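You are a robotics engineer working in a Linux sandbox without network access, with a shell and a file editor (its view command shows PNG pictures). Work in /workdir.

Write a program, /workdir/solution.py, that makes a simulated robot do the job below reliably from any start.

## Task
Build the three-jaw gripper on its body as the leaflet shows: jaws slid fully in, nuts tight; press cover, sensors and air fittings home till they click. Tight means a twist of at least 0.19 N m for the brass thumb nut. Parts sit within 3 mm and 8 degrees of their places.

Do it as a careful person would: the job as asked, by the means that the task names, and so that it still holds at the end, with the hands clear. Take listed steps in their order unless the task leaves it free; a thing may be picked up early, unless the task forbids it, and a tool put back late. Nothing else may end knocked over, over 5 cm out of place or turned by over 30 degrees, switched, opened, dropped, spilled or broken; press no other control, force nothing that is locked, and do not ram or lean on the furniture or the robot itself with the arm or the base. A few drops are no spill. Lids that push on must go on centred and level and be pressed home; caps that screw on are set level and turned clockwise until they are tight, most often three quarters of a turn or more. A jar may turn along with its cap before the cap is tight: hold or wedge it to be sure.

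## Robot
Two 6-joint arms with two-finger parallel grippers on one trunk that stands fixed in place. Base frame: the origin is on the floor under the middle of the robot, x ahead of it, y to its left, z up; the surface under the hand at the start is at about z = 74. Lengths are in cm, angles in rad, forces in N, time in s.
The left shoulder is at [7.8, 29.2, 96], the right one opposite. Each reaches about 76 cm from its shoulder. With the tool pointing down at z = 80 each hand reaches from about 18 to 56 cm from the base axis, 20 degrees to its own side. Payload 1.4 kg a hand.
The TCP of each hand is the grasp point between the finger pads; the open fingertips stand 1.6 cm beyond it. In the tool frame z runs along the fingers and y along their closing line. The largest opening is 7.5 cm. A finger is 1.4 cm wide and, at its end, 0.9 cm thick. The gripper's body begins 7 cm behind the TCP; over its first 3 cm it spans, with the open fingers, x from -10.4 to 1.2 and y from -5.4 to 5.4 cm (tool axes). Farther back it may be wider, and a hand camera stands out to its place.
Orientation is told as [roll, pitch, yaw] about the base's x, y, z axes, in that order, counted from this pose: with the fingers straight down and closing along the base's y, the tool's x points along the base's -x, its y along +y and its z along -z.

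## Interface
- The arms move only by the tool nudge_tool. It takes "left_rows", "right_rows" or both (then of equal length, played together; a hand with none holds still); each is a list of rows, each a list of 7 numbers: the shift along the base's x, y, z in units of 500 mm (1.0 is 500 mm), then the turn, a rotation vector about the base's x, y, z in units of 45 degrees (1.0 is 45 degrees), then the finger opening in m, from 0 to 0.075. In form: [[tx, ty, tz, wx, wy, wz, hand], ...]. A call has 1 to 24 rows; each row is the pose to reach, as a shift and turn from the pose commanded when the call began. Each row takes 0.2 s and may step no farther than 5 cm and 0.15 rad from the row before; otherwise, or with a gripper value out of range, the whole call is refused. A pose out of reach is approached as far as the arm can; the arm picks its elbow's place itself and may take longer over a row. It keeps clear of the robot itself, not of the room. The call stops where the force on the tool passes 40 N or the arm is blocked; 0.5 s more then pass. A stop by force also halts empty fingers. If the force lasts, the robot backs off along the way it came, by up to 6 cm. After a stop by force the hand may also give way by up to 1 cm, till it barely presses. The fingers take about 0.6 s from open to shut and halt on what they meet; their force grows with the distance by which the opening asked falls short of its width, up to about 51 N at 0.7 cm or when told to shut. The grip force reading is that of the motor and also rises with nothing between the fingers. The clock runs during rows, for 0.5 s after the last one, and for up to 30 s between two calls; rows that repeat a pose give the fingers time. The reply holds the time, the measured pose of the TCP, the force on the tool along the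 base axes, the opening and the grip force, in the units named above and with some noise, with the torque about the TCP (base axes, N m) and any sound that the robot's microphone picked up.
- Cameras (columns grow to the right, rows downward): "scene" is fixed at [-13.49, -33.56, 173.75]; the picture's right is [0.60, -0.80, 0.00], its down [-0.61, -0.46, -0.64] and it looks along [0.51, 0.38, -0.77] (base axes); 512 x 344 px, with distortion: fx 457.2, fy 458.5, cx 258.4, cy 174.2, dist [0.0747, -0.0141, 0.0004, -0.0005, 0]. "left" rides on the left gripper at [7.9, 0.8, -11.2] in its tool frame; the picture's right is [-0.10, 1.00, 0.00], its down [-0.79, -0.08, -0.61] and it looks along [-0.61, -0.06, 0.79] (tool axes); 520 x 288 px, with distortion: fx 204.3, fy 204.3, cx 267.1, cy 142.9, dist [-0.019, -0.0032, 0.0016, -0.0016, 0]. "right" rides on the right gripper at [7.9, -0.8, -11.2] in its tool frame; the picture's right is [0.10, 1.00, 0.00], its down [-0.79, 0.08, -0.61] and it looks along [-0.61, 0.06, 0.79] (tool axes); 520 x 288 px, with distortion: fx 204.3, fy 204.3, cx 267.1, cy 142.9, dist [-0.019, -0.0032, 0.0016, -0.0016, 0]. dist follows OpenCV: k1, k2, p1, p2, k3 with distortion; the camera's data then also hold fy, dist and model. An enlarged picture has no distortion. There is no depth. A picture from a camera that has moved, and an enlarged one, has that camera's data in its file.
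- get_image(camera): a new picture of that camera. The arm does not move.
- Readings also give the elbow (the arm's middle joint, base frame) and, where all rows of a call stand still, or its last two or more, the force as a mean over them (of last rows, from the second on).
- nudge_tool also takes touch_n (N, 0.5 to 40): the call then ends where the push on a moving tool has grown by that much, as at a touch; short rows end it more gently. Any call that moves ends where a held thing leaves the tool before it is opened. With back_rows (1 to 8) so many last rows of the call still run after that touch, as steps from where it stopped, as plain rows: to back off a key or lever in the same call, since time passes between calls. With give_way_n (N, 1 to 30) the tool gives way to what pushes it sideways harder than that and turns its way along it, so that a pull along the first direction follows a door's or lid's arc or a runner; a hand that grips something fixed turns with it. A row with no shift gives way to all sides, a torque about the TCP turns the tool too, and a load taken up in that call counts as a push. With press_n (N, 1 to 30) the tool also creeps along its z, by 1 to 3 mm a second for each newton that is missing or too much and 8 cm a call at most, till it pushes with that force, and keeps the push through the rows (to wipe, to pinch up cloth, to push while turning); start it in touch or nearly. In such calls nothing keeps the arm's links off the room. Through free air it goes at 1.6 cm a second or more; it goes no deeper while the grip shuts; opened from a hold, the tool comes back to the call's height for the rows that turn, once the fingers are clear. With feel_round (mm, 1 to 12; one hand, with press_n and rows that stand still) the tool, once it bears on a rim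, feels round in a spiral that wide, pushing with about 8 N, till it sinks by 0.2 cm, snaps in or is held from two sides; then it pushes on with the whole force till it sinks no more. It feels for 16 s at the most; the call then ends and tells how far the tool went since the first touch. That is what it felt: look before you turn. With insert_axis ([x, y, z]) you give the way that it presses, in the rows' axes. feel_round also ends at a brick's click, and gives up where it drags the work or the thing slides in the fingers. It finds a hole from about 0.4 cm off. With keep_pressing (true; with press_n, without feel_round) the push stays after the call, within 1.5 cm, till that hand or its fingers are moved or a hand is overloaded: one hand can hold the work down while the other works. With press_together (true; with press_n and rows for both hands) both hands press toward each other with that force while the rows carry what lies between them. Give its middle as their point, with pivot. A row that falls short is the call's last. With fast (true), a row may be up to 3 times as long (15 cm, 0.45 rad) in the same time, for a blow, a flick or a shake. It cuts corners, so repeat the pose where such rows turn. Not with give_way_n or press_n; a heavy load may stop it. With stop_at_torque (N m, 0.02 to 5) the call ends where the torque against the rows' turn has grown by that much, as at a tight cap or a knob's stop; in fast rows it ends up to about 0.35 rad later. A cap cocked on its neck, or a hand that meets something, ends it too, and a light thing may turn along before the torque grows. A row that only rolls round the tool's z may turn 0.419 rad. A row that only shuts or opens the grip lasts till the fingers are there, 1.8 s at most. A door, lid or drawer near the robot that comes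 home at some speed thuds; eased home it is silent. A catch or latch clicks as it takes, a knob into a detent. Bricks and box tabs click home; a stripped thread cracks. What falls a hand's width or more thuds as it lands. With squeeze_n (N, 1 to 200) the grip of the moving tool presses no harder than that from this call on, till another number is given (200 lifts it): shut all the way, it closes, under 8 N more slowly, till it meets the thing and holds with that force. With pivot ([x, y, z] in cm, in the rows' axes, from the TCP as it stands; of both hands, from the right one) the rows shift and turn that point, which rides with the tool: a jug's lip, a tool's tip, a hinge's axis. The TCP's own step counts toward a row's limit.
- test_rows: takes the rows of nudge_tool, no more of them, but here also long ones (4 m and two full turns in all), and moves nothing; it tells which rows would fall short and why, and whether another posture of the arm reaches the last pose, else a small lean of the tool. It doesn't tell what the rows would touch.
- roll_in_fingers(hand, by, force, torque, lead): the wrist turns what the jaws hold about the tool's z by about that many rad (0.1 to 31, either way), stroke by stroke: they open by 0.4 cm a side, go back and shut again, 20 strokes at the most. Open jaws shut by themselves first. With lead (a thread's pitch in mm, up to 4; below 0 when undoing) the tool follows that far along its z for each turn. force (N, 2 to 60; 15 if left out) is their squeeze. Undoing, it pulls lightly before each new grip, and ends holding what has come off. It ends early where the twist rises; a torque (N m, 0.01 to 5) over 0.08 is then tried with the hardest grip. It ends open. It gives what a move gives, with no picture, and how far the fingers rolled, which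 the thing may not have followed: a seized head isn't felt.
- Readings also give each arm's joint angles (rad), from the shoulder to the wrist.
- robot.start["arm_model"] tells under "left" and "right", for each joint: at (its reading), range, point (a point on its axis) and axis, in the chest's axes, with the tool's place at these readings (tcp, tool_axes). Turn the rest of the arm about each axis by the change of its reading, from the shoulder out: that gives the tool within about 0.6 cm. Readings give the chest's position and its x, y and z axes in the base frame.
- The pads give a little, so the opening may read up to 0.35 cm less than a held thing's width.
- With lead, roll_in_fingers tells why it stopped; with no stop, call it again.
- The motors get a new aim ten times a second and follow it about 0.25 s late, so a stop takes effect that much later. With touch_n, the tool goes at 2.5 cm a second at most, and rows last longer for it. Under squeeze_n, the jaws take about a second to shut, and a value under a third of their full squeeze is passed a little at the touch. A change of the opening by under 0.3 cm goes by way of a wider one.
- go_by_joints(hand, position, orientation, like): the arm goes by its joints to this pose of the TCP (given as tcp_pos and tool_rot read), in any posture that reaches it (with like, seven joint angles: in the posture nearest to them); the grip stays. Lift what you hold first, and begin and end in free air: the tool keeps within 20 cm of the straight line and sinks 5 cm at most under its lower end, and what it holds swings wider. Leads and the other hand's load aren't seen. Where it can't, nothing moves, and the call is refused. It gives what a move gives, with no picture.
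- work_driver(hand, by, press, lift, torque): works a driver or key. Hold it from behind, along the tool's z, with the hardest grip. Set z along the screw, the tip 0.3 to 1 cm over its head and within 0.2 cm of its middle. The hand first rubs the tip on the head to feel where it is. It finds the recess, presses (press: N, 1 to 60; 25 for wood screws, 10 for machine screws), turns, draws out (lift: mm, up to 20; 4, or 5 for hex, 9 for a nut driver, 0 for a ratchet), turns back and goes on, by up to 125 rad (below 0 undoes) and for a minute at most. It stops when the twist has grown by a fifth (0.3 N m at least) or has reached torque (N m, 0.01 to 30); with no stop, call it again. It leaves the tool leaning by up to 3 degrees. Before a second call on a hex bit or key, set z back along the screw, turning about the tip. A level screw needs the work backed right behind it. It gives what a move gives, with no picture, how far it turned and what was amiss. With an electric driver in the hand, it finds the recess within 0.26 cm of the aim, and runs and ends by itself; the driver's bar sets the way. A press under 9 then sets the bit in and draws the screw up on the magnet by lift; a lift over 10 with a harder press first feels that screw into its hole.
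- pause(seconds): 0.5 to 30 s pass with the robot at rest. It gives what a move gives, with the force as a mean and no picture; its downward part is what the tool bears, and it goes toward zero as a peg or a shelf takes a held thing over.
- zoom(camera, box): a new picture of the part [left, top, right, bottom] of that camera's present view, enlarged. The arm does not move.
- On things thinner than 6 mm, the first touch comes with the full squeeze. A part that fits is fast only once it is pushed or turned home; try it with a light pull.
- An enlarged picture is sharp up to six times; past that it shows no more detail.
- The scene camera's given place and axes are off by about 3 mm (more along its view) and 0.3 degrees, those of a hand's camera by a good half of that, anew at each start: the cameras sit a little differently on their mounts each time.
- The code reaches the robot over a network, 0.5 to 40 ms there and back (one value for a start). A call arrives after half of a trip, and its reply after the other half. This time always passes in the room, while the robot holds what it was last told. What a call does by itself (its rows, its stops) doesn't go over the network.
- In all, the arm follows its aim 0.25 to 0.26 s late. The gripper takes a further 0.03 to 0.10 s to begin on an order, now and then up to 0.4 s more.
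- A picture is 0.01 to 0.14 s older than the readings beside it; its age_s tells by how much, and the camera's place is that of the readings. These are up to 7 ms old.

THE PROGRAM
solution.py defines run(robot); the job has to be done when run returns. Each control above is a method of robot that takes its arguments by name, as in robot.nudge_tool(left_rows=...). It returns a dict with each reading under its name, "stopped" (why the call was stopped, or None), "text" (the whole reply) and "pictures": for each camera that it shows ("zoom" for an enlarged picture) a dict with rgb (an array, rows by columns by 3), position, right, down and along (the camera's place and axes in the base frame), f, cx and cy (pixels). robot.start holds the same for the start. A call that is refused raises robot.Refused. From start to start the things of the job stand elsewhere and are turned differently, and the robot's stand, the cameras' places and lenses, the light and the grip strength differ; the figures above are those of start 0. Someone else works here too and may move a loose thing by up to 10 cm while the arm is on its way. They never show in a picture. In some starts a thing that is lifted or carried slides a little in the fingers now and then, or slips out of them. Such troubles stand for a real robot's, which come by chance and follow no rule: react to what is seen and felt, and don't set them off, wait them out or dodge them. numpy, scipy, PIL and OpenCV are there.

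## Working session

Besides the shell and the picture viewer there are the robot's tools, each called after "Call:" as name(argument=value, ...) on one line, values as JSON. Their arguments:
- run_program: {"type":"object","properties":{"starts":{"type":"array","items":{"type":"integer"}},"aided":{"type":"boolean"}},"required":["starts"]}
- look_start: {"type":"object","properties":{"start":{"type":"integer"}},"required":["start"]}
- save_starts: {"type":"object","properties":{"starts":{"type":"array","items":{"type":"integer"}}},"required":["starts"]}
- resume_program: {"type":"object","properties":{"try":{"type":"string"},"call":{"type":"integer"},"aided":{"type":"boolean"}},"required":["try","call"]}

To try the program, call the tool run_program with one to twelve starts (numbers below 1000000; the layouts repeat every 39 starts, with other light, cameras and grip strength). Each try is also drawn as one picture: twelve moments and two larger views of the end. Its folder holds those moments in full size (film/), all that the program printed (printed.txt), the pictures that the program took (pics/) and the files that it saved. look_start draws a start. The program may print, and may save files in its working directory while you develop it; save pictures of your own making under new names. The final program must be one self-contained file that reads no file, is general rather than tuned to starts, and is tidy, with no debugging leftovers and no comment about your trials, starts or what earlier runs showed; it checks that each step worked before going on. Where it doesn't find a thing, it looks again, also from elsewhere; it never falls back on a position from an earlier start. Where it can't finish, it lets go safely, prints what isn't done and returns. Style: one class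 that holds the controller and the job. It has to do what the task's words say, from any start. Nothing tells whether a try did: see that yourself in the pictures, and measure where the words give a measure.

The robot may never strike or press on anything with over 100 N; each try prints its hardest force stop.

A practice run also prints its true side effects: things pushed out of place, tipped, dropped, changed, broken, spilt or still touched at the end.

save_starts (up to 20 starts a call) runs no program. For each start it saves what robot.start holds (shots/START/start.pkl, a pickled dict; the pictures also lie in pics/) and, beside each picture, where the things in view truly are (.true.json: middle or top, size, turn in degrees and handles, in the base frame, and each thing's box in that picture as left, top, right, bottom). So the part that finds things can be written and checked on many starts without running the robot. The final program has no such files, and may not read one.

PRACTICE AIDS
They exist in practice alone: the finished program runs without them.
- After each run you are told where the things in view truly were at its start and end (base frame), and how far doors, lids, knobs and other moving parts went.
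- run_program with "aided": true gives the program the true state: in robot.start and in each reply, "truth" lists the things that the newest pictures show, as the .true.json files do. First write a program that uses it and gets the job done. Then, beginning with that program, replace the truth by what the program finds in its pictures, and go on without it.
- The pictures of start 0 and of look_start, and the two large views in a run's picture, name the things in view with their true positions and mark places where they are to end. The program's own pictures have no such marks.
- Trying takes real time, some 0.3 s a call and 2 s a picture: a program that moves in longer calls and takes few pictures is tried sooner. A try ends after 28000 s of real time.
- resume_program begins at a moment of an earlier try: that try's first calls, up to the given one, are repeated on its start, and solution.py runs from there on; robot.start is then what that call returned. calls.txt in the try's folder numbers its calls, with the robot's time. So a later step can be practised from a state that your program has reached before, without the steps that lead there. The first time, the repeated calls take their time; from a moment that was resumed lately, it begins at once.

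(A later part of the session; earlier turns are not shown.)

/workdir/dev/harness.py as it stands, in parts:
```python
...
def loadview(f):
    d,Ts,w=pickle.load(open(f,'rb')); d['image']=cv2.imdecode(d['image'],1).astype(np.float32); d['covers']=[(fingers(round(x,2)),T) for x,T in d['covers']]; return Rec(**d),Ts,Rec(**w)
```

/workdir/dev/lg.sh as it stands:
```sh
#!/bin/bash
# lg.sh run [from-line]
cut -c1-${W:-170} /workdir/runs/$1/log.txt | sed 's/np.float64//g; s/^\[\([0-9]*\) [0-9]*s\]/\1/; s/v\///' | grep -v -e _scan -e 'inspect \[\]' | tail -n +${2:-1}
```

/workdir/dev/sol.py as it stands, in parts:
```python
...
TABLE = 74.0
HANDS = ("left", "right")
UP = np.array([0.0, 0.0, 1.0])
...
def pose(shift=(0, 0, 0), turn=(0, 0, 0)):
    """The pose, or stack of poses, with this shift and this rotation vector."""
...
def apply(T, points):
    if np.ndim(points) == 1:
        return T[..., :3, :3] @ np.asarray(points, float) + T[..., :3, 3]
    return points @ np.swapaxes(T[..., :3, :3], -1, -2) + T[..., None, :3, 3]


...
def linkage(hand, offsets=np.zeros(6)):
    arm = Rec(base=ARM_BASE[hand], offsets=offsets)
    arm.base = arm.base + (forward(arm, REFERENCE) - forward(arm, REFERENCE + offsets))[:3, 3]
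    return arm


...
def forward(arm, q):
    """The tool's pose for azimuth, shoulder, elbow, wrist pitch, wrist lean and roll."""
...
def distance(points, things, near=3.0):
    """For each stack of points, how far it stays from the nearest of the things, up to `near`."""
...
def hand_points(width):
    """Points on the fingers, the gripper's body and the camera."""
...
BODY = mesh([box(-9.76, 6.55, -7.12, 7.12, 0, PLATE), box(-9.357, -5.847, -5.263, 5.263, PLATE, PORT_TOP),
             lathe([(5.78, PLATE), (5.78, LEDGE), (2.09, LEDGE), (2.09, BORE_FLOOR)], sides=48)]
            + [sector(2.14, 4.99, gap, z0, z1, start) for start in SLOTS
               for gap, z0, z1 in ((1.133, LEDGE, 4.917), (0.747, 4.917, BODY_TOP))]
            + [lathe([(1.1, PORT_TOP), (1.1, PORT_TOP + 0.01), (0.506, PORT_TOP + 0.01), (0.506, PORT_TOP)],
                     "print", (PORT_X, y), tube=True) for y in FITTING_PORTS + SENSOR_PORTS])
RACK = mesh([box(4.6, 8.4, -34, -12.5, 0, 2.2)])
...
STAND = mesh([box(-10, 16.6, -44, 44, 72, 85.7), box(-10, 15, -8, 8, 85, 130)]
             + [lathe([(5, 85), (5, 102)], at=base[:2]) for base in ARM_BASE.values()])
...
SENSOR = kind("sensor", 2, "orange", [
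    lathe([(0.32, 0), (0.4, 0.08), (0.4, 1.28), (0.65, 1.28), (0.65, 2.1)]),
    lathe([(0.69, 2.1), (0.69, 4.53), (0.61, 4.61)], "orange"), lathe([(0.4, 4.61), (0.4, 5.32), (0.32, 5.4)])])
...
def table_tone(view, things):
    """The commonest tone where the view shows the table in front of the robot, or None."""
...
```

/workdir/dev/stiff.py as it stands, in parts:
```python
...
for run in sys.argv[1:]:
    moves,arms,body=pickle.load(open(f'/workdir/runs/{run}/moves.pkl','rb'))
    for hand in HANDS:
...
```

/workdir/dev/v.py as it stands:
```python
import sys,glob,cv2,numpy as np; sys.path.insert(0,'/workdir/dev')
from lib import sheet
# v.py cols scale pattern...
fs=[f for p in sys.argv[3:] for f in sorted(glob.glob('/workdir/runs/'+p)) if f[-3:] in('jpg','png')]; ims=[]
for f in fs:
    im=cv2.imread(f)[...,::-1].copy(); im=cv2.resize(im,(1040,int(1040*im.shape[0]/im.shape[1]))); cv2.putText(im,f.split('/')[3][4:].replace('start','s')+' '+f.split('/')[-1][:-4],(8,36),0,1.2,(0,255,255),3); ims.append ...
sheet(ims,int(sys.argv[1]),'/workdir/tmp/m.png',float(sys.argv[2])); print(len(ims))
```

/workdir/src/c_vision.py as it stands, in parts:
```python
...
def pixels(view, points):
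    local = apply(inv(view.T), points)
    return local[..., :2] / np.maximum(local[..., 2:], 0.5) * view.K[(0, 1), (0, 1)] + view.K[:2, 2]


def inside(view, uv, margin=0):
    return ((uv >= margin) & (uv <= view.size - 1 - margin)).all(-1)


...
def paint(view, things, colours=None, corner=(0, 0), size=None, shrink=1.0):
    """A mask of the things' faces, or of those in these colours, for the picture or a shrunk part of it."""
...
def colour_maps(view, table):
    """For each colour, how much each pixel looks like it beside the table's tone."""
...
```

```bash
cd /workdir; W=170 dev/lg.sh 039_start80 | sed -n '/plan ring/,$p' | head -50
```

```text
113 plan ring ((1.3229494455035657), 'left', array([33.867, 48.243, 74.07 ]), array([49.157, 10.125, 79.2  ]))
118 064_inspect [('ring', 0, 0.6)]
122 065_between 0.602 [ 0.115 -0.197 -0.015] [-0.003 -0.005 -0.028]
124 reach [-0.036  0.028 -0.015]
125 066_between 0.64 [-0.036  0.077  0.049] [0.001 0.001 0.012]
126 gripped ring left 3.71 3.9 pitch 25.034
128 067_held 0.649 0.646 [ 0.022 -0.004 -0.007 -0.003 -0.004  0.002] [-0.085 -0.004  1.076]
128 bring 0.615 [49.157 10.125 79.2  ]
131 068_held 0.646 0.646 [ 0.005 -0.005 -0.003 -0.001 -0.001 -0.025] [-0.088 -0.009  1.081]
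132 069_body 0.727 [-0.163 -0.069  0.012  0.007  0.006  0.002]
134 070_held 0.678 0.671 [-0.022 -0.011  0.011  0.001  0.001 -0.05 ] [-0.072 -0.02   1.062]
135 071_body 0.714 [-0.065  0.042  0.021  0.004  0.005  0.006]
136 dip (0, 0) [-0.     0.    -0.031  0.004 -0.642]
137 probe [-0.051 -0.046 -0.652]
141 072_body 0.716 [-0.091 -0.039  0.076  0.007  0.004  0.003]
141 073_done ring 0.357 [-0.007  0.034  1.784  0.004 -0.021  0.   ]
141 TROUBLE the ring cannot be gripped again
149 076_body 0.76 [-0.08   0.001 -0.067  0.007  0.011  0.002]
149 077_done ring 0.35 [-0.012  0.04   1.707  0.014 -0.017 -0.   ]
149 TROUBLE the ring cannot be gripped again
157 080_body 0.767 [ 0.013  0.186 -0.032  0.009  0.007  0.004]
157 081_done ring 0.349 [-0.033  0.041  1.723  0.011 -0.012 -0.   ]
160 082_body 0.647 [-0.     0.071 -0.047  0.003  0.     0.002]
160 083_done ring 0.28 [ 0.006  0.039  0.673 -0.012 -0.015 -0.   ]
163 084_body 0.688 [ 0.007 -0.016  0.033  0.004  0.001  0.004]
163 085_done ring 0.435 [ 0.036  0.072  0.843  0.005 -0.004 -0.   ]
163 TROUBLE the ring cannot be gripped again
171 088_body 0.739 [ 0.016  0.141 -0.018  0.008  0.007  0.004]
171 089_done ring 0.342 [-0.032  0.043  1.733  0.006 -0.011 -0.   ]
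174 090_body 0.623 [-0.022  0.089 -0.051  0.004 -0.001  0.003]
174 091_done ring 0.325 [ 0.059  0.104  1.972 -0.014 -0.009 -0.   ]
177 092_body 0.691 [-0.006 -0.025  0.016  0.004  0.002  0.004]
177 093_done ring 0.396 [ 0.032  0.07   0.863  0.004  0.001 -0.   ]
177 TROUBLE the ring cannot be gripped again
185 096_body 0.752 [-0.002  0.154 -0.039  0.01   0.008  0.004]
185 097_done ring 0.34 [-0.051  0.031  1.716 -0.006 -0.012  0.   ]
188 098_body 0.623 [ 0.043  0.113 -0.04   0.003 -0.002  0.002]
188 099_done ring 0.33 [-0.028 -0.019  2.49  -0.009  0.01  -0.   ]
191 100_body 0.672 [-0.051 -0.011  0.064  0.007 -0.     0.006]
191 101_done ring 0.429 [ 0.045  0.081  0.866 -0.007  0.    -0.   ]
191 TROUBLE the ring cannot be gripped again
199 104_body 0.759 [-0.005  0.143 -0.048  0.009  0.009  0.003]
199 105_done ring 0.356 [-0.036  0.036  1.72   0.001 -0.009  0.   ]
199 TROUBLE the ring cannot be gripped again
207 108_body 0.751 [-0.06   0.005 -0.033  0.01   0.006  0.   ]
207 109_done ring 0.342 [ 0.003  0.032  1.693  0.009 -0.015 -0.   ]
210 110_body 0.653 [ 0.029  0.089 -0.044  0.004 -0.001  0.003]
210 111_done ring 0.314 [ 0.054  0.113  1.978 -0.008 -0.007 -0.   ]
213 112_body 0.689 [-0.038 -0.028  0.06   0.003  0.003  0.004]
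213 113_done ring 0.357 [-0.013 -0.026  1.04  -0.001 -0.013  0.   ]
```

```bash
cd /workdir; grep -n "sleeve" runs/039_start81/log.txt | cut -c1-170 | sed 's/np.float64//g' | head -50
```

```text
35:[55 57s] v/025_inspect [('sleeve', 0, 0.8)]
36:[56 57s] v/026_inspect [('sleeve', 0, 0.72)]
279:[415 486s] plan sleeve ((0.7786680032681833), 'left', array([ 40.773, -10.561,  74.075]), array([47.103, 18.43 , 81.504]))
281:[420 491s] v/184_inspect [('sleeve', 0, 0.8)]
286:[429 500s] gripped sleeve left 1.89 2.0 pitch 23.876
300:[445 519s] v/197_done sleeve 0.802 [0.066 0.014 0.051 0.001 0.008 0.   ]
301:[445 519s] plan sleeve ((1.4183588536701475), 'left', array([59.939,  2.222, 73.933]), array([52.876, 15.126, 81.504]))
304:[451 525s] v/200_inspect [('sleeve', 0, 0.8)]
308:[459 533s] gripped sleeve left 1.86 2.0 pitch 35.464
322:[475 549s] v/212_done sleeve 0.843 [ 0.03  -0.002 -0.007  0.001  0.007  0.   ]
352:[534 601s] plan sleeve None
353:[534 601s] TROUBLE no sleeve is found that can be gripped
392:[605 667s] plan sleeve None
393:[605 667s] TROUBLE no sleeve is found that can be gripped
426:[670 723s] plan sleeve None
427:[670 723s] TROUBLE no sleeve is found that can be gripped
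457:[732 780s] plan sleeve None
458:[732 780s] TROUBLE no sleeve is found that can be gripped
492:[798 835s] plan sleeve None
493:[798 835s] TROUBLE no sleeve is found that can be gripped
533:[870 894s] plan sleeve None
534:[870 894s] TROUBLE no sleeve is found that can be gripped
566:[934 952s] plan sleeve None
567:[934 952s] TROUBLE no sleeve is found that can be gripped
568:[939 958s] v/444_inspect [('sleeve', 0, 0.39)]
572:[941 958s] plan sleeve None
573:[941 958s] TROUBLE no sleeve is found that can be gripped
600:[997 1014s] plan sleeve None
601:[997 1014s] TROUBLE no sleeve is found that can be gripped
632:[1060 1070s] plan sleeve None
633:[1060 1070s] TROUBLE no sleeve is found that can be gripped
667:[1126 1134s] plan sleeve None
668:[1126 1134s] TROUBLE no sleeve is found that can be gripped
704:[1194 1191s] plan sleeve None
705:[1194 1191s] TROUBLE no sleeve is found that can be gripped
736:[1257 1256s] plan sleeve None
737:[1257 1256s] TROUBLE no sleeve is found that can be gripped
775:[1327 1315s] plan sleeve None
776:[1327 1315s] TROUBLE no sleeve is found that can be gripped
777:[1332 1323s] v/639_inspect [('sleeve', 0, 0.37)]
782:[1335 1323s] plan sleeve None
783:[1335 1323s] TROUBLE no sleeve is found that can be gripped
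814:[1395 1384s] plan sleeve None
815:[1395 1384s] TROUBLE no sleeve is found that can be gripped
851:[1463 1447s] plan sleeve None
852:[1463 1447s] TROUBLE no sleeve is found that can be gripped
891:[1534 1507s] plan sleeve None
892:[1534 1507s] TROUBLE no sleeve is found that can be gripped
924:[1598 1565s] plan sleeve None
925:[1598 1565s] TROUBLE no sleeve is found that can be gripped
```

```bash
cd /workdir; python3 dev/v.py 3 0.5 '039_start80/v/07[0-3]_*.jpg' '039_start80/v/08[35]_*.jpg'; W=150 dev/lg.sh 039_start81 | sed -n '25,50p'; sed -n 322,352p runs/039_start81/log.txt | cut -c1-100
```

```text
6
42 017_body 0.845
42 calibration [49.025 15.095  0.003  0.004 -0.021  0.02  -0.009 -0.005 -0.001  0.    -0.011  0.017 -0.053 -0.005  0.056] 0.746
45 018_body 0.905
45 calibration [49.036 15.112  0.004  0.005 -0.021  0.02  -0.009 -0.005 -0.001 -0.001 -0.011  0.018 -0.053 -0.005  0.058] 0.758
46 019_leaflet [66.332  3.555 74.017  0.    -0.001 -0.124]
50 020_inspect [('ring', 0, 0.73)]
51 021_inspect [('sensor', 0, 0.57)]
52 022_inspect [('nut', 0, 0.66)]
53 023_inspect [('nut', 0, 0.72)]
54 024_inspect [('nut', 0, 0.75)]
55 025_inspect [('sleeve', 0, 0.8)]
56 026_inspect [('sleeve', 0, 0.72)]
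57 027_inspect [('fitting', 0, 0.7)]
58 028_inspect [('fitting', 0, 0.76)]
60 030_inspect [('jaw', 0, 0.64)]
61 031_inspect [('piston', 0, 0.58)]
65 033_inspect [('sensor', 0, 0.64)]
98 052_inspect [('jaw', 0, 0.55)]
99 053_inspect [('cover', 0, 0.64)]
106 056_inspect [('block', 0, 0.74)]
107 057_inspect [('block', 0, 0.67)]
108 058_inspect [('block', 0, 0.68)]
116 062_inspect [('jaw', 0, 0.58)]
122 plan ring ((1.3310077310176034), 'left', array([50.433,  4.454, 73.947]), array([49.036, 15.112, 79.2  ]))
127 067_inspect [('ring', 0, 0.64)]
131 068_between 0.636 [ 0.016  0.063 -0.029] [ 0.    -0.    -0.019]
[475 549s] v/212_done sleeve 0.843 [ 0.03  -0.002 -0.007  0.001  0.007  0.   ]
[479 552s] v/213_inspect []
[479 552s] v/214_scan 7
[482 556s] v/215_scan 7
[485 559s] v/216_scan 7
[489 561s] v/217_inspect []
[489 561s] v/218_scan 7
[492 565s] v/219_scan 7
[495 568s] v/220_scan 7
[498 571s] v/221_scan 7
[504 577s] v/222_inspect []
[504 577s] v/223_scan 7
[508 581s] v/224_inspect []
[509 581s] v/225_inspect []
[509 581s] v/226_scan 7
[513 585s] v/227_inspect []
[514 585s] v/228_inspect []
[515 585s] v/229_inspect []
[515 585s] v/230_scan 7
[519 589s] v/231_inspect []
[520 589s] v/232_inspect []
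[521 589s] v/233_inspect []
[521 589s] v/234_scan 7
[525 593s] v/235_inspect []
[525 593s] v/236_scan 7
[528 598s] v/237_scan 7
[532 601s] v/238_inspect []
[533 601s] v/239_inspect []
[534 601s] v/240_inspect []
[534 601s] v/241_scan 7
[534 601s] plan sleeve None
```

View /workdir/tmp/m.png

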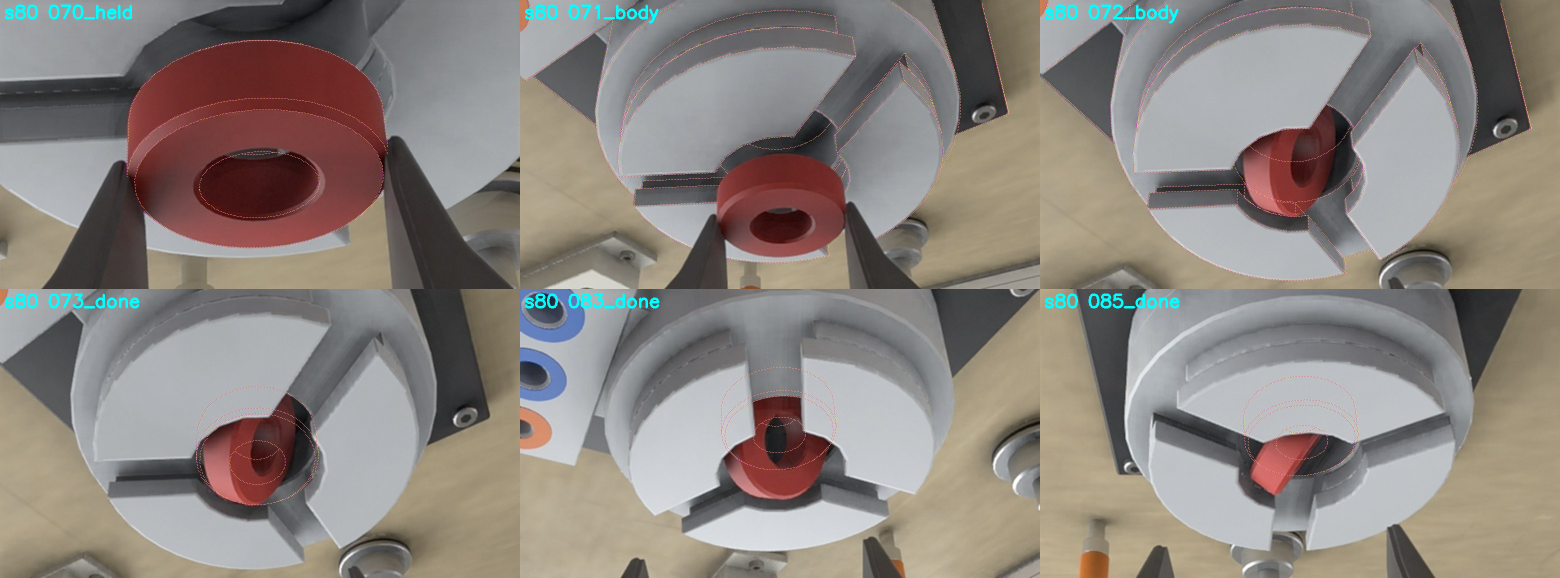

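```bash
cd /workdir; grep -n leaflet runs/039_start81/log.txt | cut -c1-100; python3 dev/v.py 3 0.5 '039_start81/v/*leaflet.jpg' '039_start81/v/444_*.jpg'
```

```text
2:[5 6s] v/002_leaflet [68.361 13.047 74.015  0.     0.001 -0.107]
7:[13 16s] v/006_leaflet [67.875 12.01  74.002  0.    -0.    -0.122]
16:[26 32s] v/011_leaflet [67.652 14.216 73.99   0.     0.    -0.117]
19:[32 41s] v/013_leaflet [66.332  3.555 74.017  0.    -0.001 -0.124]
29:[46 54s] v/019_leaflet [66.332  3.555 74.017  0.    -0.001 -0.124]
6
```

View /workdir/tmp/m.png

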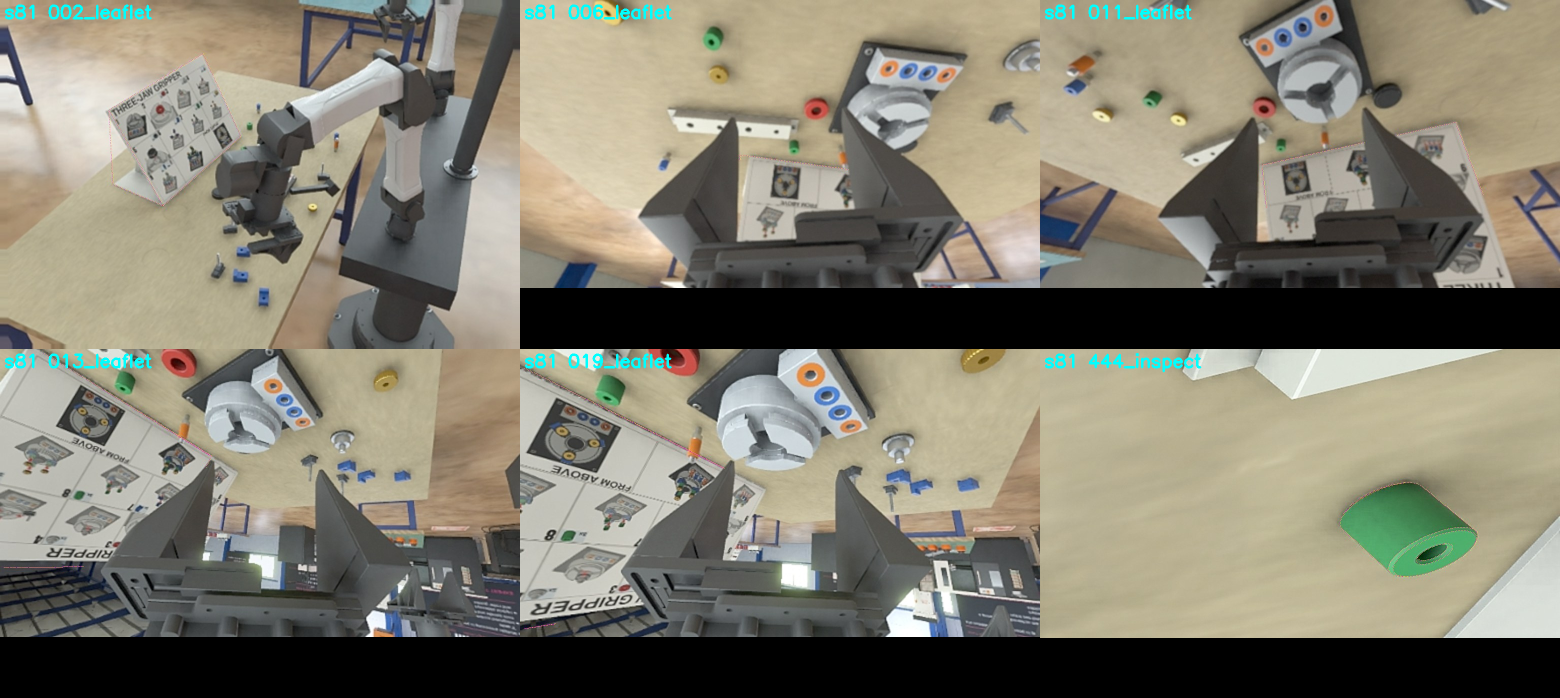

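```bash
cd /workdir; ls shots | tr '\n' ' '; ls shots/3 shots/3/pics; python3 - <<'EOF'
import json,glob
names=set()
for f in glob.glob('/workdir/shots/*/pics/*.true.json'):
    d=json.load(open(f)); d=d if isinstance(d,list) else d.get('things',d)
    for t in d: names.add(t.get('name') or t.get('what'))
print(names)
EOF
for d in runs/03[6-9]_*; do echo -n "$(basename $d) $(( ${d##*start} % 39 )): "; grep _leaflet $d/log.txt | sed 's/.*leaflet \[//; s/\]//' | awk '{printf "(%.1f %.1f %.2f) ",$1,$2,$6}'; echo; done | sort -k2 -n
```

```text
0 1 10 11 12 13 14 15 16 17 18 19 2 20 21 22 23 24 25 26 27 28 29 3 30 31 32 33 34 35 36 37 38 4 5 6 7 8 9 shots/3:
pics
start.pkl

shots/3/pics:
000_left.json
000_left.png
000_left.true.json
000_right.json
000_right.png
000_right.true.json
000_scene.json
000_scene.png
000_scene.true.json
{'dark steel jaw', 'blue stepped block', 'brass thumb nut', 'black round cover', 'orange sensor', 'green grip sleeve', 'red buffer ring', 'steel piston'}
039_start78 0: (71.5 8.1 -0.17) (71.5 8.1 -0.17) (71.5 8.1 -0.17) (72.2 9.3 -0.17) (72.2 9.3 -0.17) 
039_start79 1: (66.3 18.4 0.03) (66.3 18.4 0.03) (66.3 18.4 0.03) (66.4 18.9 0.07) (66.4 18.9 0.07) 
039_start80 2: (71.5 16.5 -0.07) (71.5 16.5 -0.07) (71.5 16.5 -0.07) (71.5 16.5 -0.07) (71.5 16.5 -0.07) 
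039_start81 3: (68.4 13.0 -0.11) (67.9 12.0 -0.12) (67.7 14.2 -0.12) (66.3 3.6 -0.12) (66.3 3.6 -0.12) 
039_start82 4: (63.0 18.5 -0.02) (63.0 18.5 -0.02) (63.0 18.5 -0.02) (63.0 18.5 -0.02) (61.9 19.5 -0.03) 
036_start44 5: (0.0 5.0 0.00) (0.0 10.0 0.00) (0.0 24.0 0.00) (0.0 34.0 0.00) (0.0 47.0 0.00) 
037_start44 5: (0.0 6.0 0.00) (0.0 12.0 0.00) (0.0 29.0 0.00) (0.0 41.0 0.00) (0.0 57.0 0.00) 
038_start44 5: (71.8 4.2 -0.04) (71.8 4.2 -0.04) (71.8 4.2 -0.04) (71.7 4.7 -0.05) (71.7 4.7 -0.05) 
039_start84 6: (74.1 -0.7 0.10) (74.6 -0.2 0.09) (74.1 -0.5 0.10) (74.1 -0.5 0.10) (74.1 -0.5 0.10) 
036_start46 7: (0.0 6.0 0.00) (0.0 10.0 0.00) (0.0 24.0 0.00) (0.0 32.0 0.00) (0.0 45.0 0.00) 
038_start46 7: (59.2 2.5 -0.29) (59.7 2.5 -0.33) (59.7 2.5 -0.33) (59.7 2.5 -0.33) (63.3 12.2 -0.32) 
039_start86 8: (70.8 -3.5 0.08) (70.8 -3.5 0.08) (70.2 -3.4 0.06) (70.6 -4.2 0.08) (70.6 -4.2 0.08) 
039_start87 9: (64.6 -4.6 0.08) (63.4 -2.5 0.08) (63.4 -2.5 0.08) (63.4 -2.5 0.08) (63.1 -2.8 0.08) 
036_start49 10: (0.0 5.0 0.00) (0.0 10.0 0.00) (0.0 24.0 0.00) (0.0 32.0 0.00) (0.0 45.0 0.00) 
037_start49 10: (0.0 6.0 0.00) (0.0 12.0 0.00) (0.0 29.0 0.00) (0.0 38.0 0.00) (0.0 55.0 0.00) 
038_start49 10: (77.4 0.4 -0.14) (77.4 0.4 -0.14) (77.7 0.3 -0.19) (77.7 0.3 -0.19) (77.9 -0.1 -0.14) 
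039_start89 11: (67.1 15.2 -0.16) (67.1 15.5 -0.15) (67.1 15.6 -0.15) (67.7 15.7 -0.18) (67.7 15.7 -0.18) 
039_start90 12: (64.6 -4.4 0.00) (65.6 -4.7 -0.01) (64.6 -4.4 0.00) (64.6 -4.4 0.00) (64.6 -4.4 0.00) 
036_start52 13: (0.0 4.0 0.00) (0.0 10.0 0.00) (0.0 24.0 0.00) (0.0 31.0 0.00) (0.0 46.0 0.00) 
039_start92 14: (72.9 9.0 -0.06) (73.2 9.0 -0.09) (73.2 9.0 -0.09) (73.2 9.0 -0.09) (73.2 9.0 -0.09) 
036_start55 16: (0.0 6.0 0.00) (0.0 11.0 0.00) (0.0 23.0 0.00) (0.0 30.0 0.00) (0.0 43.0 0.00) 
037_start55 16: (0.0 7.0 0.00) (0.0 13.0 0.00) (0.0 28.0 0.00) (0.0 37.0 0.00) (0.0 53.0 0.00) 
038_start55 16: (61.1 -11.0 0.34) (61.8 -6.0 0.03) (61.8 9.0 0.07) (63.1 -4.8 0.08) (62.7 -4.8 0.07) 
036_start60 21: (0.0 6.0 0.00) (0.0 10.0 0.00) (0.0 23.0 0.00) (0.0 31.0 0.00) (0.0 45.0 0.00) 
037_start60 21: (0.0 7.0 0.00) (0.0 12.0 0.00) (0.0 29.0 0.00) (0.0 38.0 0.00) (0.0 55.0 0.00) 
036_start65 26: (0.0 4.0 0.00) (0.0 10.0 0.00) (0.0 21.0 0.00) (0.0 29.0 0.00) (0.0 43.0 0.00) 
037_start65 26: (0.0 6.0 0.00) (0.0 12.0 0.00) (0.0 26.0 0.00) (0.0 36.0 0.00) (0.0 51.0 0.00) 
038_start65 26: (75.3 -11.9 0.07) (75.4 -12.0 0.07) (77.0 -12.3 0.05) (77.0 -12.3 0.05) (77.1 -12.2 0.06) 
036_start66 27: (0.0 6.0 0.00) (0.0 10.0 0.00) (0.0 22.0 0.00) (0.0 30.0 0.00) (0.0 43.0 0.00) 
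038_start66 27: (62.7 4.0 0.18) (62.5 4.1 0.17) (61.0 8.9 0.17) (62.3 3.2 0.16) (62.3 3.2 0.16) 
039_start66 27: (62.4 4.1 0.16) (62.7 3.8 0.20) (62.4 4.1 0.16) (62.3 3.3 0.16) (62.1 3.5 0.17) 
036_start71 32: (0.0 4.0 0.00) (0.0 10.0 0.00) (0.0 22.0 0.00) (0.0 30.0 0.00) (0.0 43.0 0.00) 
038_start71 32: (66.4 4.6 -0.02) (66.4 4.6 -0.02) (66.4 4.6 -0.02) (66.4 4.6 -0.02) (67.1 4.7 -0.03) 
036_start74 35: (0.0 6.0 0.00) (0.0 11.0 0.00) (0.0 23.0 0.00) (0.0 31.0 0.00) (0.0 44.0 0.00) 
038_start74 35: (64.2 7.0 0.10) (64.6 6.5 0.11) (64.6 6.5 0.11) (64.6 6.5 0.11) (64.6 6.5 0.11) 
036_start75 36: (0.0 6.0 0.00) (0.0 12.0 0.00) (0.0 21.0 0.00) (0.0 29.0 0.00) (0.0 42.0 0.00) 
037_start75 36: (0.0 8.0 0.00) (0.0 14.0 0.00) (0.0 26.0 0.00) (0.0 36.0 0.00) (0.0 52.0 0.00) 
038_start75 36: (76.5 -23.0 0.18) (76.9 -22.9 0.18) (76.5 -23.0 0.18) (77.1 -22.5 0.18) (77.1 -22.5 0.18) 
036_start77 38: (0.0 5.0 0.00) (0.0 10.0 0.00) (0.0 23.0 0.00) (0.0 31.0 0.00) (0.0 44.0 0.00) 
038_start77 38: (67.1 -3.8 -0.02) (67.3 -2.5 -0.00) (67.3 -2.5 -0.00) (67.6 -4.3 -0.03) (67.6 -4.3 -0.03) 
```

```bash
cd /workdir; cat dev/dbg.py | head -40; cat > tmp/t20.py <<'EOF'
import sys; sys.path.insert(0,'/workdir/dev')
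from harness import *
G=np.array(list(product(np.arange(54,84,0.5),np.arange(-32,32,0.8),np.arange(-0.36,0.37,0.03))))
P=pose(np.c_[G[:,:2],0*G[:,0]+TABLE],G[:,2:]*UP)
ys=np.linspace(-19,19,11)
ins=[(0.494*z,y,z) for z in (0.4,1.0,) for y in ys]+[(0.494*z,s*y,z) for z in (2,4,6,8) for y in (20.6,19.5,17) for s in (1,-1)]
outs=[(-x,y,0) for x in (0.4,1.2) for y in ys]+[(0.494*z,s*y,z) for z in (2,4,6,8) for y in (21.5,22.5,25) for s in (1,-1)]
pr=np.array(ins+outs); sg=np.r_[np.ones(len(ins)),-np.ones(len(outs))]
pts=apply(P,pr).astype(np.float32)
tiles=[]
for d in sorted(glob.glob('/workdir/runs/03[89]_*')):
    if len(sys.argv)>1 and d.split('start')[-1] not in sys.argv[1:]: continue
    votes=0; out=[]; vs=[]; t0=time.time()
    for f in sorted(glob.glob(d+'/v/*_leaflet.pkl')):
        v,Ts,w=loadview(f); things=[(BODY,w.body),(RACK,w.body),(STAND,np.eye(4))]
        tone=table_tone(v,things); tone=np.array([0.08,-0.25,4.9]) if tone is None else tone
        ev=(colour_maps(v,tone)['grey']-0.5)*(paint(v,v.covers+things)==0)
        uv=pixels(v,pts); i,j=np.moveaxis(np.clip(np.round(uv),0,v.size-1).astype(int),-1,0)
        votes=votes+(ev[j,i]*inside(v,uv))@sg
        out.append(tuple(np.round(G[votes.argmax()],2).tolist())); vs.append((v,ev))
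    print(d[-11:],out,round(time.time()-t0,1),flush=True)
    T=P[votes.argmax()]
    for v,ev in [vs[0],vs[2],vs[4]]:
        im=v.image.copy(); im[...,0]=np.clip(im[...,0]+120*(ev>0.2),0,255); im=im.astype(np.uint8)
        q=pixels(v,apply(T,np.array([(13.5*.4,-21,27.3*.4),(0,-21,0),(0,21,0),(13.5*.4,21,27.3*.4)]))).astype(np.int32)
        cv2.polylines(im,[q],False,(0,255,255),1); tiles.append(cv2.resize(im,(400,230)))
while len(tiles)%6: tiles.append(tiles[0]*0)
cv2.imwrite('/workdir/tmp/m.png',np.vstack([np.hstack(tiles[k:k+6]) for k in range(0,len(tiles),6)])[...,::-1])
EOF
python3 tmp/t20.py
```

```text
import sys,pickle,glob,time,os; sys.path.insert(0,'/workdir/dev')
from sol import *
from lib import sheet
import ctypes
    for _n in ('scipy_openblas_set_num_threads64_','scipy_openblas_set_num_threads','openblas_set_num_threads'):
        try: getattr(ctypes.CDLL(_l),_n)(1)
        except Exception: pass
cv2.setNumThreads(1)
np.set_printoptions(precision=3,suppress=True,linewidth=190)
def draw(v,things,scale=2,others=(),gamma=.7,col=(255,0,255)):
    im=cv2.resize((255*(v.image.clip(0,255)/255)**gamma).astype(np.uint8),None,fx=scale,fy=scale,interpolation=cv2.INTER_CUBIC)
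    for i,(m,T) in enumerate(things):
        for u in pixels(v,apply(T,outline(v,m,T,[*others,*things[:i],*things[i+1:]],3.0/scale)[0])):
            x,y=np.round((u+.5)*scale-.5).astype(int); im[y,x]=col; im[y,min(x+1,im.shape[1]-1)]=(255,255,0)
    return im
def start(n): return pickle.load(open(f'/workdir/shots/{n}/start.pkl','rb'))
038_start44 [(71.0, 4.0, -0.03), (71.0, 4.0, -0.03), (71.0, 4.0, -0.03), (71.0, 4.0, -0.03), (71.0, 4.0, -0.03)] 14.1
038_start46 [(59.5, 3.2, -0.33), (59.5, 2.4, -0.33), (59.5, 2.4, -0.33), (59.5, 2.4, -0.33), (59.5, 2.4, -0.33)] 10.3
038_start49 [(77.5, 1.6, -0.15), (77.5, 0.8, -0.15), (77.5, 0.0, -0.12), (77.5, 0.0, -0.15), (77.5, 0.0, -0.15)] 13.3
038_start55 [(58.0, 7.2, -0.36), (61.0, -5.6, 0.0), (61.5, -6.4, 0.03), (62.0, -5.6, 0.09), (62.0, -4.8, 0.09)] 11.0
038_start65 [(75.0, -12.0, 0.06), (75.0, -12.0, 0.06), (75.5, -12.8, 0.09), (75.5, -12.0, 0.06), (76.0, -12.8, 0.09)] 10.5
038_start66 [(62.0, 4.0, 0.18), (62.0, 3.2, 0.18), (62.0, 3.2, 0.18), (62.0, 3.2, 0.18), (61.5, 3.2, 0.18)] 12.3
038_start71 [(66.5, 4.8, -0.03), (66.5, 4.8, -0.03), (66.5, 4.8, -0.03), (66.0, 4.8, -0.03), (66.0, 4.8, -0.03)] 10.4
038_start74 [(83.0, -6.4, -0.15), (63.5, 6.4, 0.09), (63.5, 6.4, 0.09), (63.5, 6.4, 0.09), (63.5, 6.4, 0.09)] 9.5
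038_start75 [(76.0, -24.0, 0.21), (76.0, -23.2, 0.18), (76.0, -22.4, 0.18), (76.0, -22.4, 0.18), (76.0, -22.4, 0.18)] 12.0
038_start77 [(66.0, -4.0, 0.0), (66.5, -2.4, -0.03), (66.5, -3.2, -0.03), (66.5, -4.0, -0.03), (66.5, -4.0, -0.03)] 10.6
039_start66 [(62.0, 4.0, 0.18), (62.0, 3.2, 0.18), (62.0, 3.2, 0.18), (62.0, 3.2, 0.18), (61.5, 3.2, 0.18)] 12.1
039_start78 [(71.5, 8.0, -0.18), (71.5, 8.0, -0.15), (71.5, 9.6, -0.18), (71.5, 9.6, -0.15), (71.5, 9.6, -0.15)] 10.1
039_start79 [(66.0, 18.4, 0.06), (66.0, 18.4, 0.06), (66.0, 18.4, 0.06), (66.0, 18.4, 0.06), (66.0, 18.4, 0.06)] 11.1
039_start80 [(71.0, 16.0, -0.03), (71.0, 16.0, -0.03), (71.0, 16.0, -0.03), (71.0, 16.0, -0.03), (71.0, 16.0, -0.03)] 9.3
039_start81 [(68.0, 12.8, -0.12), (68.0, 13.6, -0.12), (68.0, 14.4, -0.15), (67.5, 14.4, -0.12), (67.0, 13.6, -0.09)] 9.2
039_start82 [(62.5, 19.2, -0.06), (62.0, 18.4, -0.03), (62.0, 18.4, -0.03), (62.0, 19.2, -0.03), (62.0, 20.0, -0.03)] 9.3
039_start84 [(74.0, 0.0, 0.09), (74.0, -0.8, 0.09), (74.0, -0.8, 0.09), (74.0, 0.0, 0.09), (74.0, 0.0, 0.09)] 10.2
039_start86 [(69.5, -3.2, 0.06), (69.5, -4.0, 0.09), (69.5, -4.0, 0.09), (69.5, -4.0, 0.09), (69.5, -4.0, 0.06)] 8.5
039_start87 [(82.5, -28.0, -0.36), (63.0, -2.4, 0.06), (63.0, -3.2, 0.06), (62.5, -3.2, 0.06), (62.5, -3.2, 0.06)] 9.2
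039_start89 [(67.0, 16.0, -0.18), (67.0, 16.0, -0.15), (67.0, 16.0, -0.15), (67.0, 16.0, -0.15), (67.0, 16.0, -0.15)] 8.9
039_start90 [(77.0, -16.0, -0.15), (65.0, -4.8, 0.0), (64.5, -4.8, 0.0), (64.5, -4.0, 0.0), (64.5, -4.0, 0.0)] 9.1
039_start92 [(72.0, 9.6, -0.06), (72.5, 8.8, -0.06), (72.5, 8.8, -0.06), (72.5, 8.0, -0.03), (72.5, 8.8, -0.06)] 10.6
```

```bash
cd /workdir; grep -n "nut" runs/039_start92/log.txt | cut -c1-150 | sed 's/np.float64//g' | grep -v "_done\|gripped" | head -24; echo; W=150 dev/lg.sh 039_start66 | grep -v "_inspect\|_held\|_body" | awk '/plan piston/&&!f{f=1} f&&n<14{print;n++}'; echo; W=170 dev/lg.sh 039_start66 | sed -n '/STEP DONE fitting/,$p' | grep -v "_held\|_body" | head -60
```

```text
32:[50 62s] v/022_inspect [('nut', 0, 0.58)]
33:[51 62s] v/023_inspect [('nut', 0, 0.79)]
40:[60 67s] v/030_inspect [('nut', 0, 0.42)]
295:[444 503s] v/201_inspect [('nut', 0, 0.41)]
417:[614 716s] v/280_inspect [('nut', 0, 0.3)]
437:[638 743s] plan nut ((0.9672877281020661), 'right', array([ 35.36 , -23.053,  74.251]), array([47.237, -3.32 , 83.904]))
439:[645 753s] v/294_inspect [('nut', 0, 0.64)]
527:[825 1067s] plan nut ((1.045810448509184), 'right', array([ 62.524, -32.678,  73.865]), array([47.221,  3.331, 83.904]))
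529:[830 1073s] v/349_inspect [('nut', 0, 0.71)]
628:[1021 1407s] plan nut None
630:[1026 1412s] v/407_inspect [('nut', 0, 0.76)]
633:[1027 1412s] plan nut None
659:[1075 1453s] v/434_inspect [('nut', 0, 0.63)]
661:[1075 1453s] plan nut None
663:[1080 1456s] v/436_inspect [('nut', 0, 0.59)]
667:[1082 1456s] plan nut None
672:[1091 1464s] v/443_inspect [('nut', 0, 0.76)]
679:[1096 1464s] plan nut None
681:[1101 1470s] v/450_inspect [('nut', 0, 0.77)]
686:[1104 1470s] plan nut None
691:[1113 1479s] v/458_inspect [('nut', 0, 0.76)]
696:[1116 1479s] plan nut None
698:[1121 1483s] v/463_inspect [('nut', 0, 0.77)]
702:[1123 1483s] plan nut None

137 plan piston ((5.635778834224615), 'left', array([20.182, -1.941, 73.894]), array([24.,  0., 74.]))
148 TROUBLE the robot's stand is in the way to the piston
152 plan piston ((6.345270525787763), 'left', array([20.265, -2.288, 73.934]), array([28., 10., 74.]))
164 080_between 0.559 [-0.127  0.07  -0.092] [ 0.009 -0.013  0.019]
166 reach [-0.017  0.007  0.154]
167 081_between 0.522 [ 0.127 -0.129  0.049] [ 0.002 -0.001 -0.006]
168 gripped piston left 1.09 1.18 pitch -26.142
170 bring 0.275 [28. 10. 74.]
178 set down [ 0.084  0.179 -0.403] [-0.6  0.2  2.6]
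179 set down [ 0.093  0.198 -0.432] [-0.6  0.7  3.5]
180 set down [ 0.08   0.138 -0.499] [-3.4  1.   6.6]
183 plan piston ((1.098626937773783), 'right', array([28., 10., 74.]), array([39.23 , -5.085, 77.55 ]))
195 089_between 0.633 [ 0.001 -0.013  0.003] [-0.004 -0.004  0.006]
197 reach [ 0.049 -0.023 -0.009]

1218 STEP DONE fitting
1218 shut in sensor inf inf
1218 plan sensor ((0.7514845919258942), 'right', array([40.551,  1.869, 75.574]), array([31.274, -1.115, 75.94 ]))
1223 429_inspect [('sensor', 1, 0.3)]
1224 431_inspect [('sensor', 0, 0.4)]
1228 432_between 0.586 [0.037 0.053 0.029] [-0.003 -0.004  0.006]
1230 reach [ 0.008 -0.026 -0.113]
1231 433_between 0.604 [-0.012  0.076  0.036] [-0.001 -0.001  0.002]
1232 gripped sensor right 1.22 1.38 pitch 12.009
1234 bring 0.265 [31.274 -1.115 75.94 ]
1242 dip (0, 0) [-0.    -0.     0.057  0.001 -0.399]
1243 probe [-0.129  0.149 -1.106]
1244 press 7 [-0.13   0.1    0.045]
1245 press 10 [-0.16   0.111  0.055]
1246 HEARD snap
1246 press 14 [-0.182  0.101 -0.264]
1250 440_done sensor 0.629 [-0.02   0.084 -0.075  0.021 -0.004 -0.   ]
1250 plan sensor None
1250 TROUBLE no sensor is found that can be gripped
1255 441_inspect [('sensor', 1, 0.35)]
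1255 plan sensor None
1255 TROUBLE no sensor is found that can be gripped
1286 454_inspect [('sensor', 1, 0.49)]
1290 plan sensor None
1290 TROUBLE no sensor is found that can be gripped
1295 460_inspect [('sensor', 1, 0.47)]
1297 462_inspect [('fitting', 0, 0.41)]
1299 plan sensor None
1299 TROUBLE no sensor is found that can be gripped
1324 479_inspect [('sensor', 1, 0.47)]
1333 plan sensor None
1333 TROUBLE no sensor is found that can be gripped
1338 490_inspect [('sensor', 1, 0.42)]
1347 plan sensor None
1347 TROUBLE no sensor is found that can be gripped
1351 501_inspect [('sensor', 1, 0.41)]
1351 plan sensor ((17.30095286563986), 'right', array([33.647,  4.334, 76.128]), array([36.091, 11.909, 75.69 ]))
1360 506_inspect [('sensor', 1, 0.41)]
1364 507_between 0.645 [ 0.105 -0.13   0.315] [ 0.002 -0.048 -0.007]
1366 reach [-0.053  0.189  0.021]
1367 508_between 0.684 [-0.005  0.01   0.009] [ 0.    -0.002 -0.002]
1368 gripped sensor right 1.17 1.38 pitch -17.482
1370 bring 0.494 [36.091 11.909 75.69 ]
1376 set down [-0.033  0.095 -0.17 ] [ 0.7 -0.6  2.1]
1377 set down [-0.072  0.004 -0.581] [0.2 2.4 2.5]
1378 set down [-0.082  0.004 -0.621] [ 0.5 -1.5  3.2]
1381 plan sensor ((3.83817666745782), 'right', array([36.091, 11.909, 74.69 ]), array([31.205, -8.914, 75.94 ]))
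1386 513_inspect [('sensor', 1, 0.43)]
1391 514_between 0.489 [ 0.166  0.21  -0.193] [-0.013 -0.007  0.   ]
1393 reach [0.075 0.144 0.041]
1394 515_between 0.46 [-0.098  0.112  0.032] [-0.006  0.007  0.   ]
1395 gripped sensor right 1.27 1.38 pitch 35.247
1397 bring 0.338 [31.205 -8.914 75.94 ]
1406 dip (0, 0) [ 0.    -0.     0.084  0.028 -0.584]
1407 probe [ 0.052 -0.069 -1.284]
1408 press 7 [ 0.11  -0.08  -0.105]
1409 press 10 [ 0.14  -0.107 -0.206]
1410 HEARD snap
1410 press 14 [ 0.172 -0.166 -0.673]
1414 522_done sensor 0.633 [ 0.011 -0.029 -0.032 -0.006 -0.009  0.   ]
```

```bash
cd /workdir; grep -n "sensor\|TROUBLE" runs/039_start66/log.txt | cut -c1-150 | sed 's/np.float64//g' | head -24; W=170 dev/lg.sh 039_start87 | sed -n '/STEP DONE fitting/,$p' | grep -v "_held\|_body" | head -50
```

```text
31:[49 57s] v/021_inspect [('sensor', 0, 0.49)]
57:[91 92s] v/047_inspect [('sensor', 0, 0.58)]
93:[148 159s] TROUBLE the robot's stand is in the way to the piston
201:[328 385s] v/135_inspect [('sensor', 1, 0.38)]
221:[353 417s] shut in sensor 3.955 7.219
222:[353 417s] plan sensor ((5.446011919790972), 'right', array([34.099,  4.35 , 75.623]), array([28.091, 13.909, 74.69 ]))
225:[361 432s] v/149_inspect [('sensor', 1, 0.46)]
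230:[370 447s] TROUBLE the right hand does not get to its place
233:[375 450s] shut in sensor 8.241 inf
234:[375 450s] plan sensor ((9.73170147081338), 'right', array([33.997,  4.119, 75.553]), array([28.091, 13.909, 74.69 ]))
237:[381 456s] v/155_inspect [('sensor', 1, 0.44)]
242:[390 470s] TROUBLE the right hand does not get to its place
244:[394 474s] shut in sensor inf inf
335:[525 648s] shut in sensor inf inf
402:[620 768s] shut in sensor inf inf
660:[1156 1702s] shut in sensor inf inf
704:[1218 1770s] shut in sensor inf inf
705:[1218 1770s] plan sensor ((0.7514845919258942), 'right', array([40.551,  1.869, 75.574]), array([31.274, -1.115, 75.94 ]))
706:[1223 1776s] v/429_inspect [('sensor', 1, 0.3)]
708:[1224 1776s] v/431_inspect [('sensor', 0, 0.4)]
712:[1232 1784s] gripped sensor right 1.22 1.38 pitch 12.009
726:[1250 1802s] v/440_done sensor 0.629 [-0.02   0.084 -0.075  0.021 -0.004 -0.   ]
727:[1250 1802s] plan sensor None
728:[1250 1802s] TROUBLE no sensor is found that can be gripped
1161 STEP DONE fitting
1161 plan sensor ((0.5397914760788726), 'left', array([43.359, 25.483, 73.962]), array([36.171,  6.081, 75.94 ]))
1168 425_inspect [('sensor', 0, 0.63)]
1172 426_between 0.714 [-0.019 -0.051  0.087] [-0.004 -0.001 -0.004]
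1174 reach [-0.058 -0.045 -0.041]
1175 427_between 0.055 [-0.    -0.005 -0.011] [-0.001  0.001  0.002]
1175 TROUBLE the sensor has been moved
1180 428_inspect [('sensor', 1, 0.52)]
1182 plan sensor ((0.6526683663678822), 'right', array([46.407, -2.077, 74.191]), array([36.171,  6.081, 75.94 ]))
1195 439_inspect [('sensor', 0, 0.64)]
1199 440_between 0.723 [-0.016 -0.026 -0.013] [ 0.    -0.     0.007]
1201 reach [ 0.021 -0.107 -0.167]
1202 441_between 0.705 [ 0.032 -0.033  0.045] [0.001 0.    0.005]
1203 gripped sensor right 1.23 1.38 pitch 23.608
1205 bring 0.269 [36.171  6.081 75.94 ]
1213 dip (0, 0) [-0.    -0.     0.072  0.003 -0.462]
1214 probe [ 0.03  -0.081 -1.01 ]
1215 press 7 [-0.011 -0.088  0.14 ]
1216 press 10 [-0.021 -0.117  0.14 ]
1217 HEARD snap
1217 press 14 [-0.121 -0.172 -0.371]
1221 448_done sensor 0.738 [ 0.012  0.022  0.041  0.017 -0.007  0.   ]
1221 plan sensor ((3.5397208271994636), 'left', array([43.286, 25.354, 74.942]), array([36.146, 13.881, 75.94 ]))
1228 450_inspect [('sensor', 1, 0.56)]
1232 451_between 0.664 [-0.142  0.373  0.044] [-0.004 -0.009  0.   ]
1234 SHORT t: 1768.6
left_tcp_pos: [40.22, 29.35, 75.5]
left_tool_rot: [-0.073, -0.784, -0.873]
left_ft_force: [0.8, 0.2, 1.4]
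left
1234 TROUBLE the left arm was stopped: stopped in row 4 (left hand): the force on the tool passed its limit at 40 N (the readings are from after the stop); the co
1238 plan sensor ((6.789257318542368), 'left', array([43.175, 25.508, 74.596]), array([36.146, 13.881, 75.94 ]))
1244 455_inspect [('sensor', 1, 0.57)]
1248 456_between 0.631 [-0.194  0.429  0.142] [-0.004 -0.024 -0.001]
1250 reach [-0.251 -0.012  0.029]
1251 reach [0.107 0.009 0.039]
1252 457_between 0.648 [-0.048 -0.174  0.018] [ 0.005  0.005 -0.   ]
1253 gripped sensor left 1.23 1.38 pitch 36.431
1255 bring 0.297 [36.146 13.881 75.94 ]
1263 dip (0, 0) [ 0.     0.     0.063  0.057 -0.333]
1264 probe [ 0.123  0.146 -0.958]
1265 press 7 [0.099 0.065 0.244]
1266 HEARD snap
1266 press 10 [ 0.057  0.087 -0.187]
1270 464_done sensor 0.705 [ 0.016  0.036  0.132  0.011  0.    -0.   ]
1270 STEP DONE sensor
1273 466_stack 0.751 [ 0.086 -0.024 -0.008  0.001  0.001 -0.016]
1273 467_done nut 0.827 [-0.004 -0.117  0.088 -0.023  0.013  0.   ]
1276 469_stack 0.713 [ 0.117 -0.047 -0.012 -0.007  0.003  0.004]
1276 470_done nut 0.694 [ 0.116  0.065  0.115  0.023 -0.011 -0.   ]
```

```bash
cd /workdir; python3 dev/v.py 3 0.5 '039_start87/v/42[5-8]_*.jpg' '039_start87/v/45[01]_*.jpg'; python3 - <<'EOF'
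import sys; sys.path.insert(0,'/workdir/dev')
from harness import *
for run,(a,b),S in (('039_start66',(91,328),(33.3,1.6,74.8)),('039_start87',(1161,1176),(43.3,25.5,74))):
    moves,cal,body=pickle.load(open(f'/workdir/runs/{run}/moves.pkl','rb'))
    for hand,q0,J,q1,f,t,n in moves:
        if a<=n<=b:
            arm=linkage(hand,cal[HANDS.index(hand)][2]); path=np.vstack([q0,J,q1]); path=np.vstack([np.linspace(x,y,4) for x,y in zip(path,path[1:])])
            X=forward(arm,path)
            d=[distance(apply(X,hand_points(w)),[(SENSOR.shape,pose(S))],5) for w in (2.6,7.5)]
            if min(d[0].min(),d[1].min())<1.6: print(run,n,hand,d[0].min().round(2),d[1].min().round(2),X[d[0].argmin()][:3,3],len(J))
EOF
```

```text
6
039_start66 166 left 1.78 1.27 [20.599 -2.291 77.15 ] 11
039_start66 169 left 2.47 1.52 [20.396 -1.875 77.996] 3
039_start66 309 left 0.35 1.5 [35.785  1.269 81.942] 12
039_start66 312 left 0.5 1.19 [35.68   1.401 82.006] 5
039_start66 313 left -0.16 0.99 [35.889  1.374 80.566] 4
039_start66 314 left -0.27 0.9 [35.683  1.023 81.182] 8
039_start66 315 left 0.14 -0.05 [35.712  1.312 81.695] 12
039_start66 317 left 0.59 -0.1 [36.284  0.351 81.743] 9
039_start66 318 left 2.4 0.14 [37.236 -1.488 81.791] 13
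039_start66 319 left 2.74 0.47 [37.493 -1.732 81.835] 1
039_start66 320 left 2.71 0.49 [37.607 -1.517 81.866] 1
039_start66 321 left 2.71 0.49 [37.607 -1.517 81.866] 2
039_start66 322 left 2.84 0.6 [37.677 -1.654 81.858] 5
039_start87 1171 left 0.66 2.89 [43.041 25.689 80.846] 3
039_start87 1173 left 0.26 2.69 [42.934 25.478 78.64 ] 3
039_start87 1174 left -0.12 2.31 [44.05  25.365 78.137] 11
039_start87 1176 left 0.42 2.85 [43.094 25.483 78.493] 1
```

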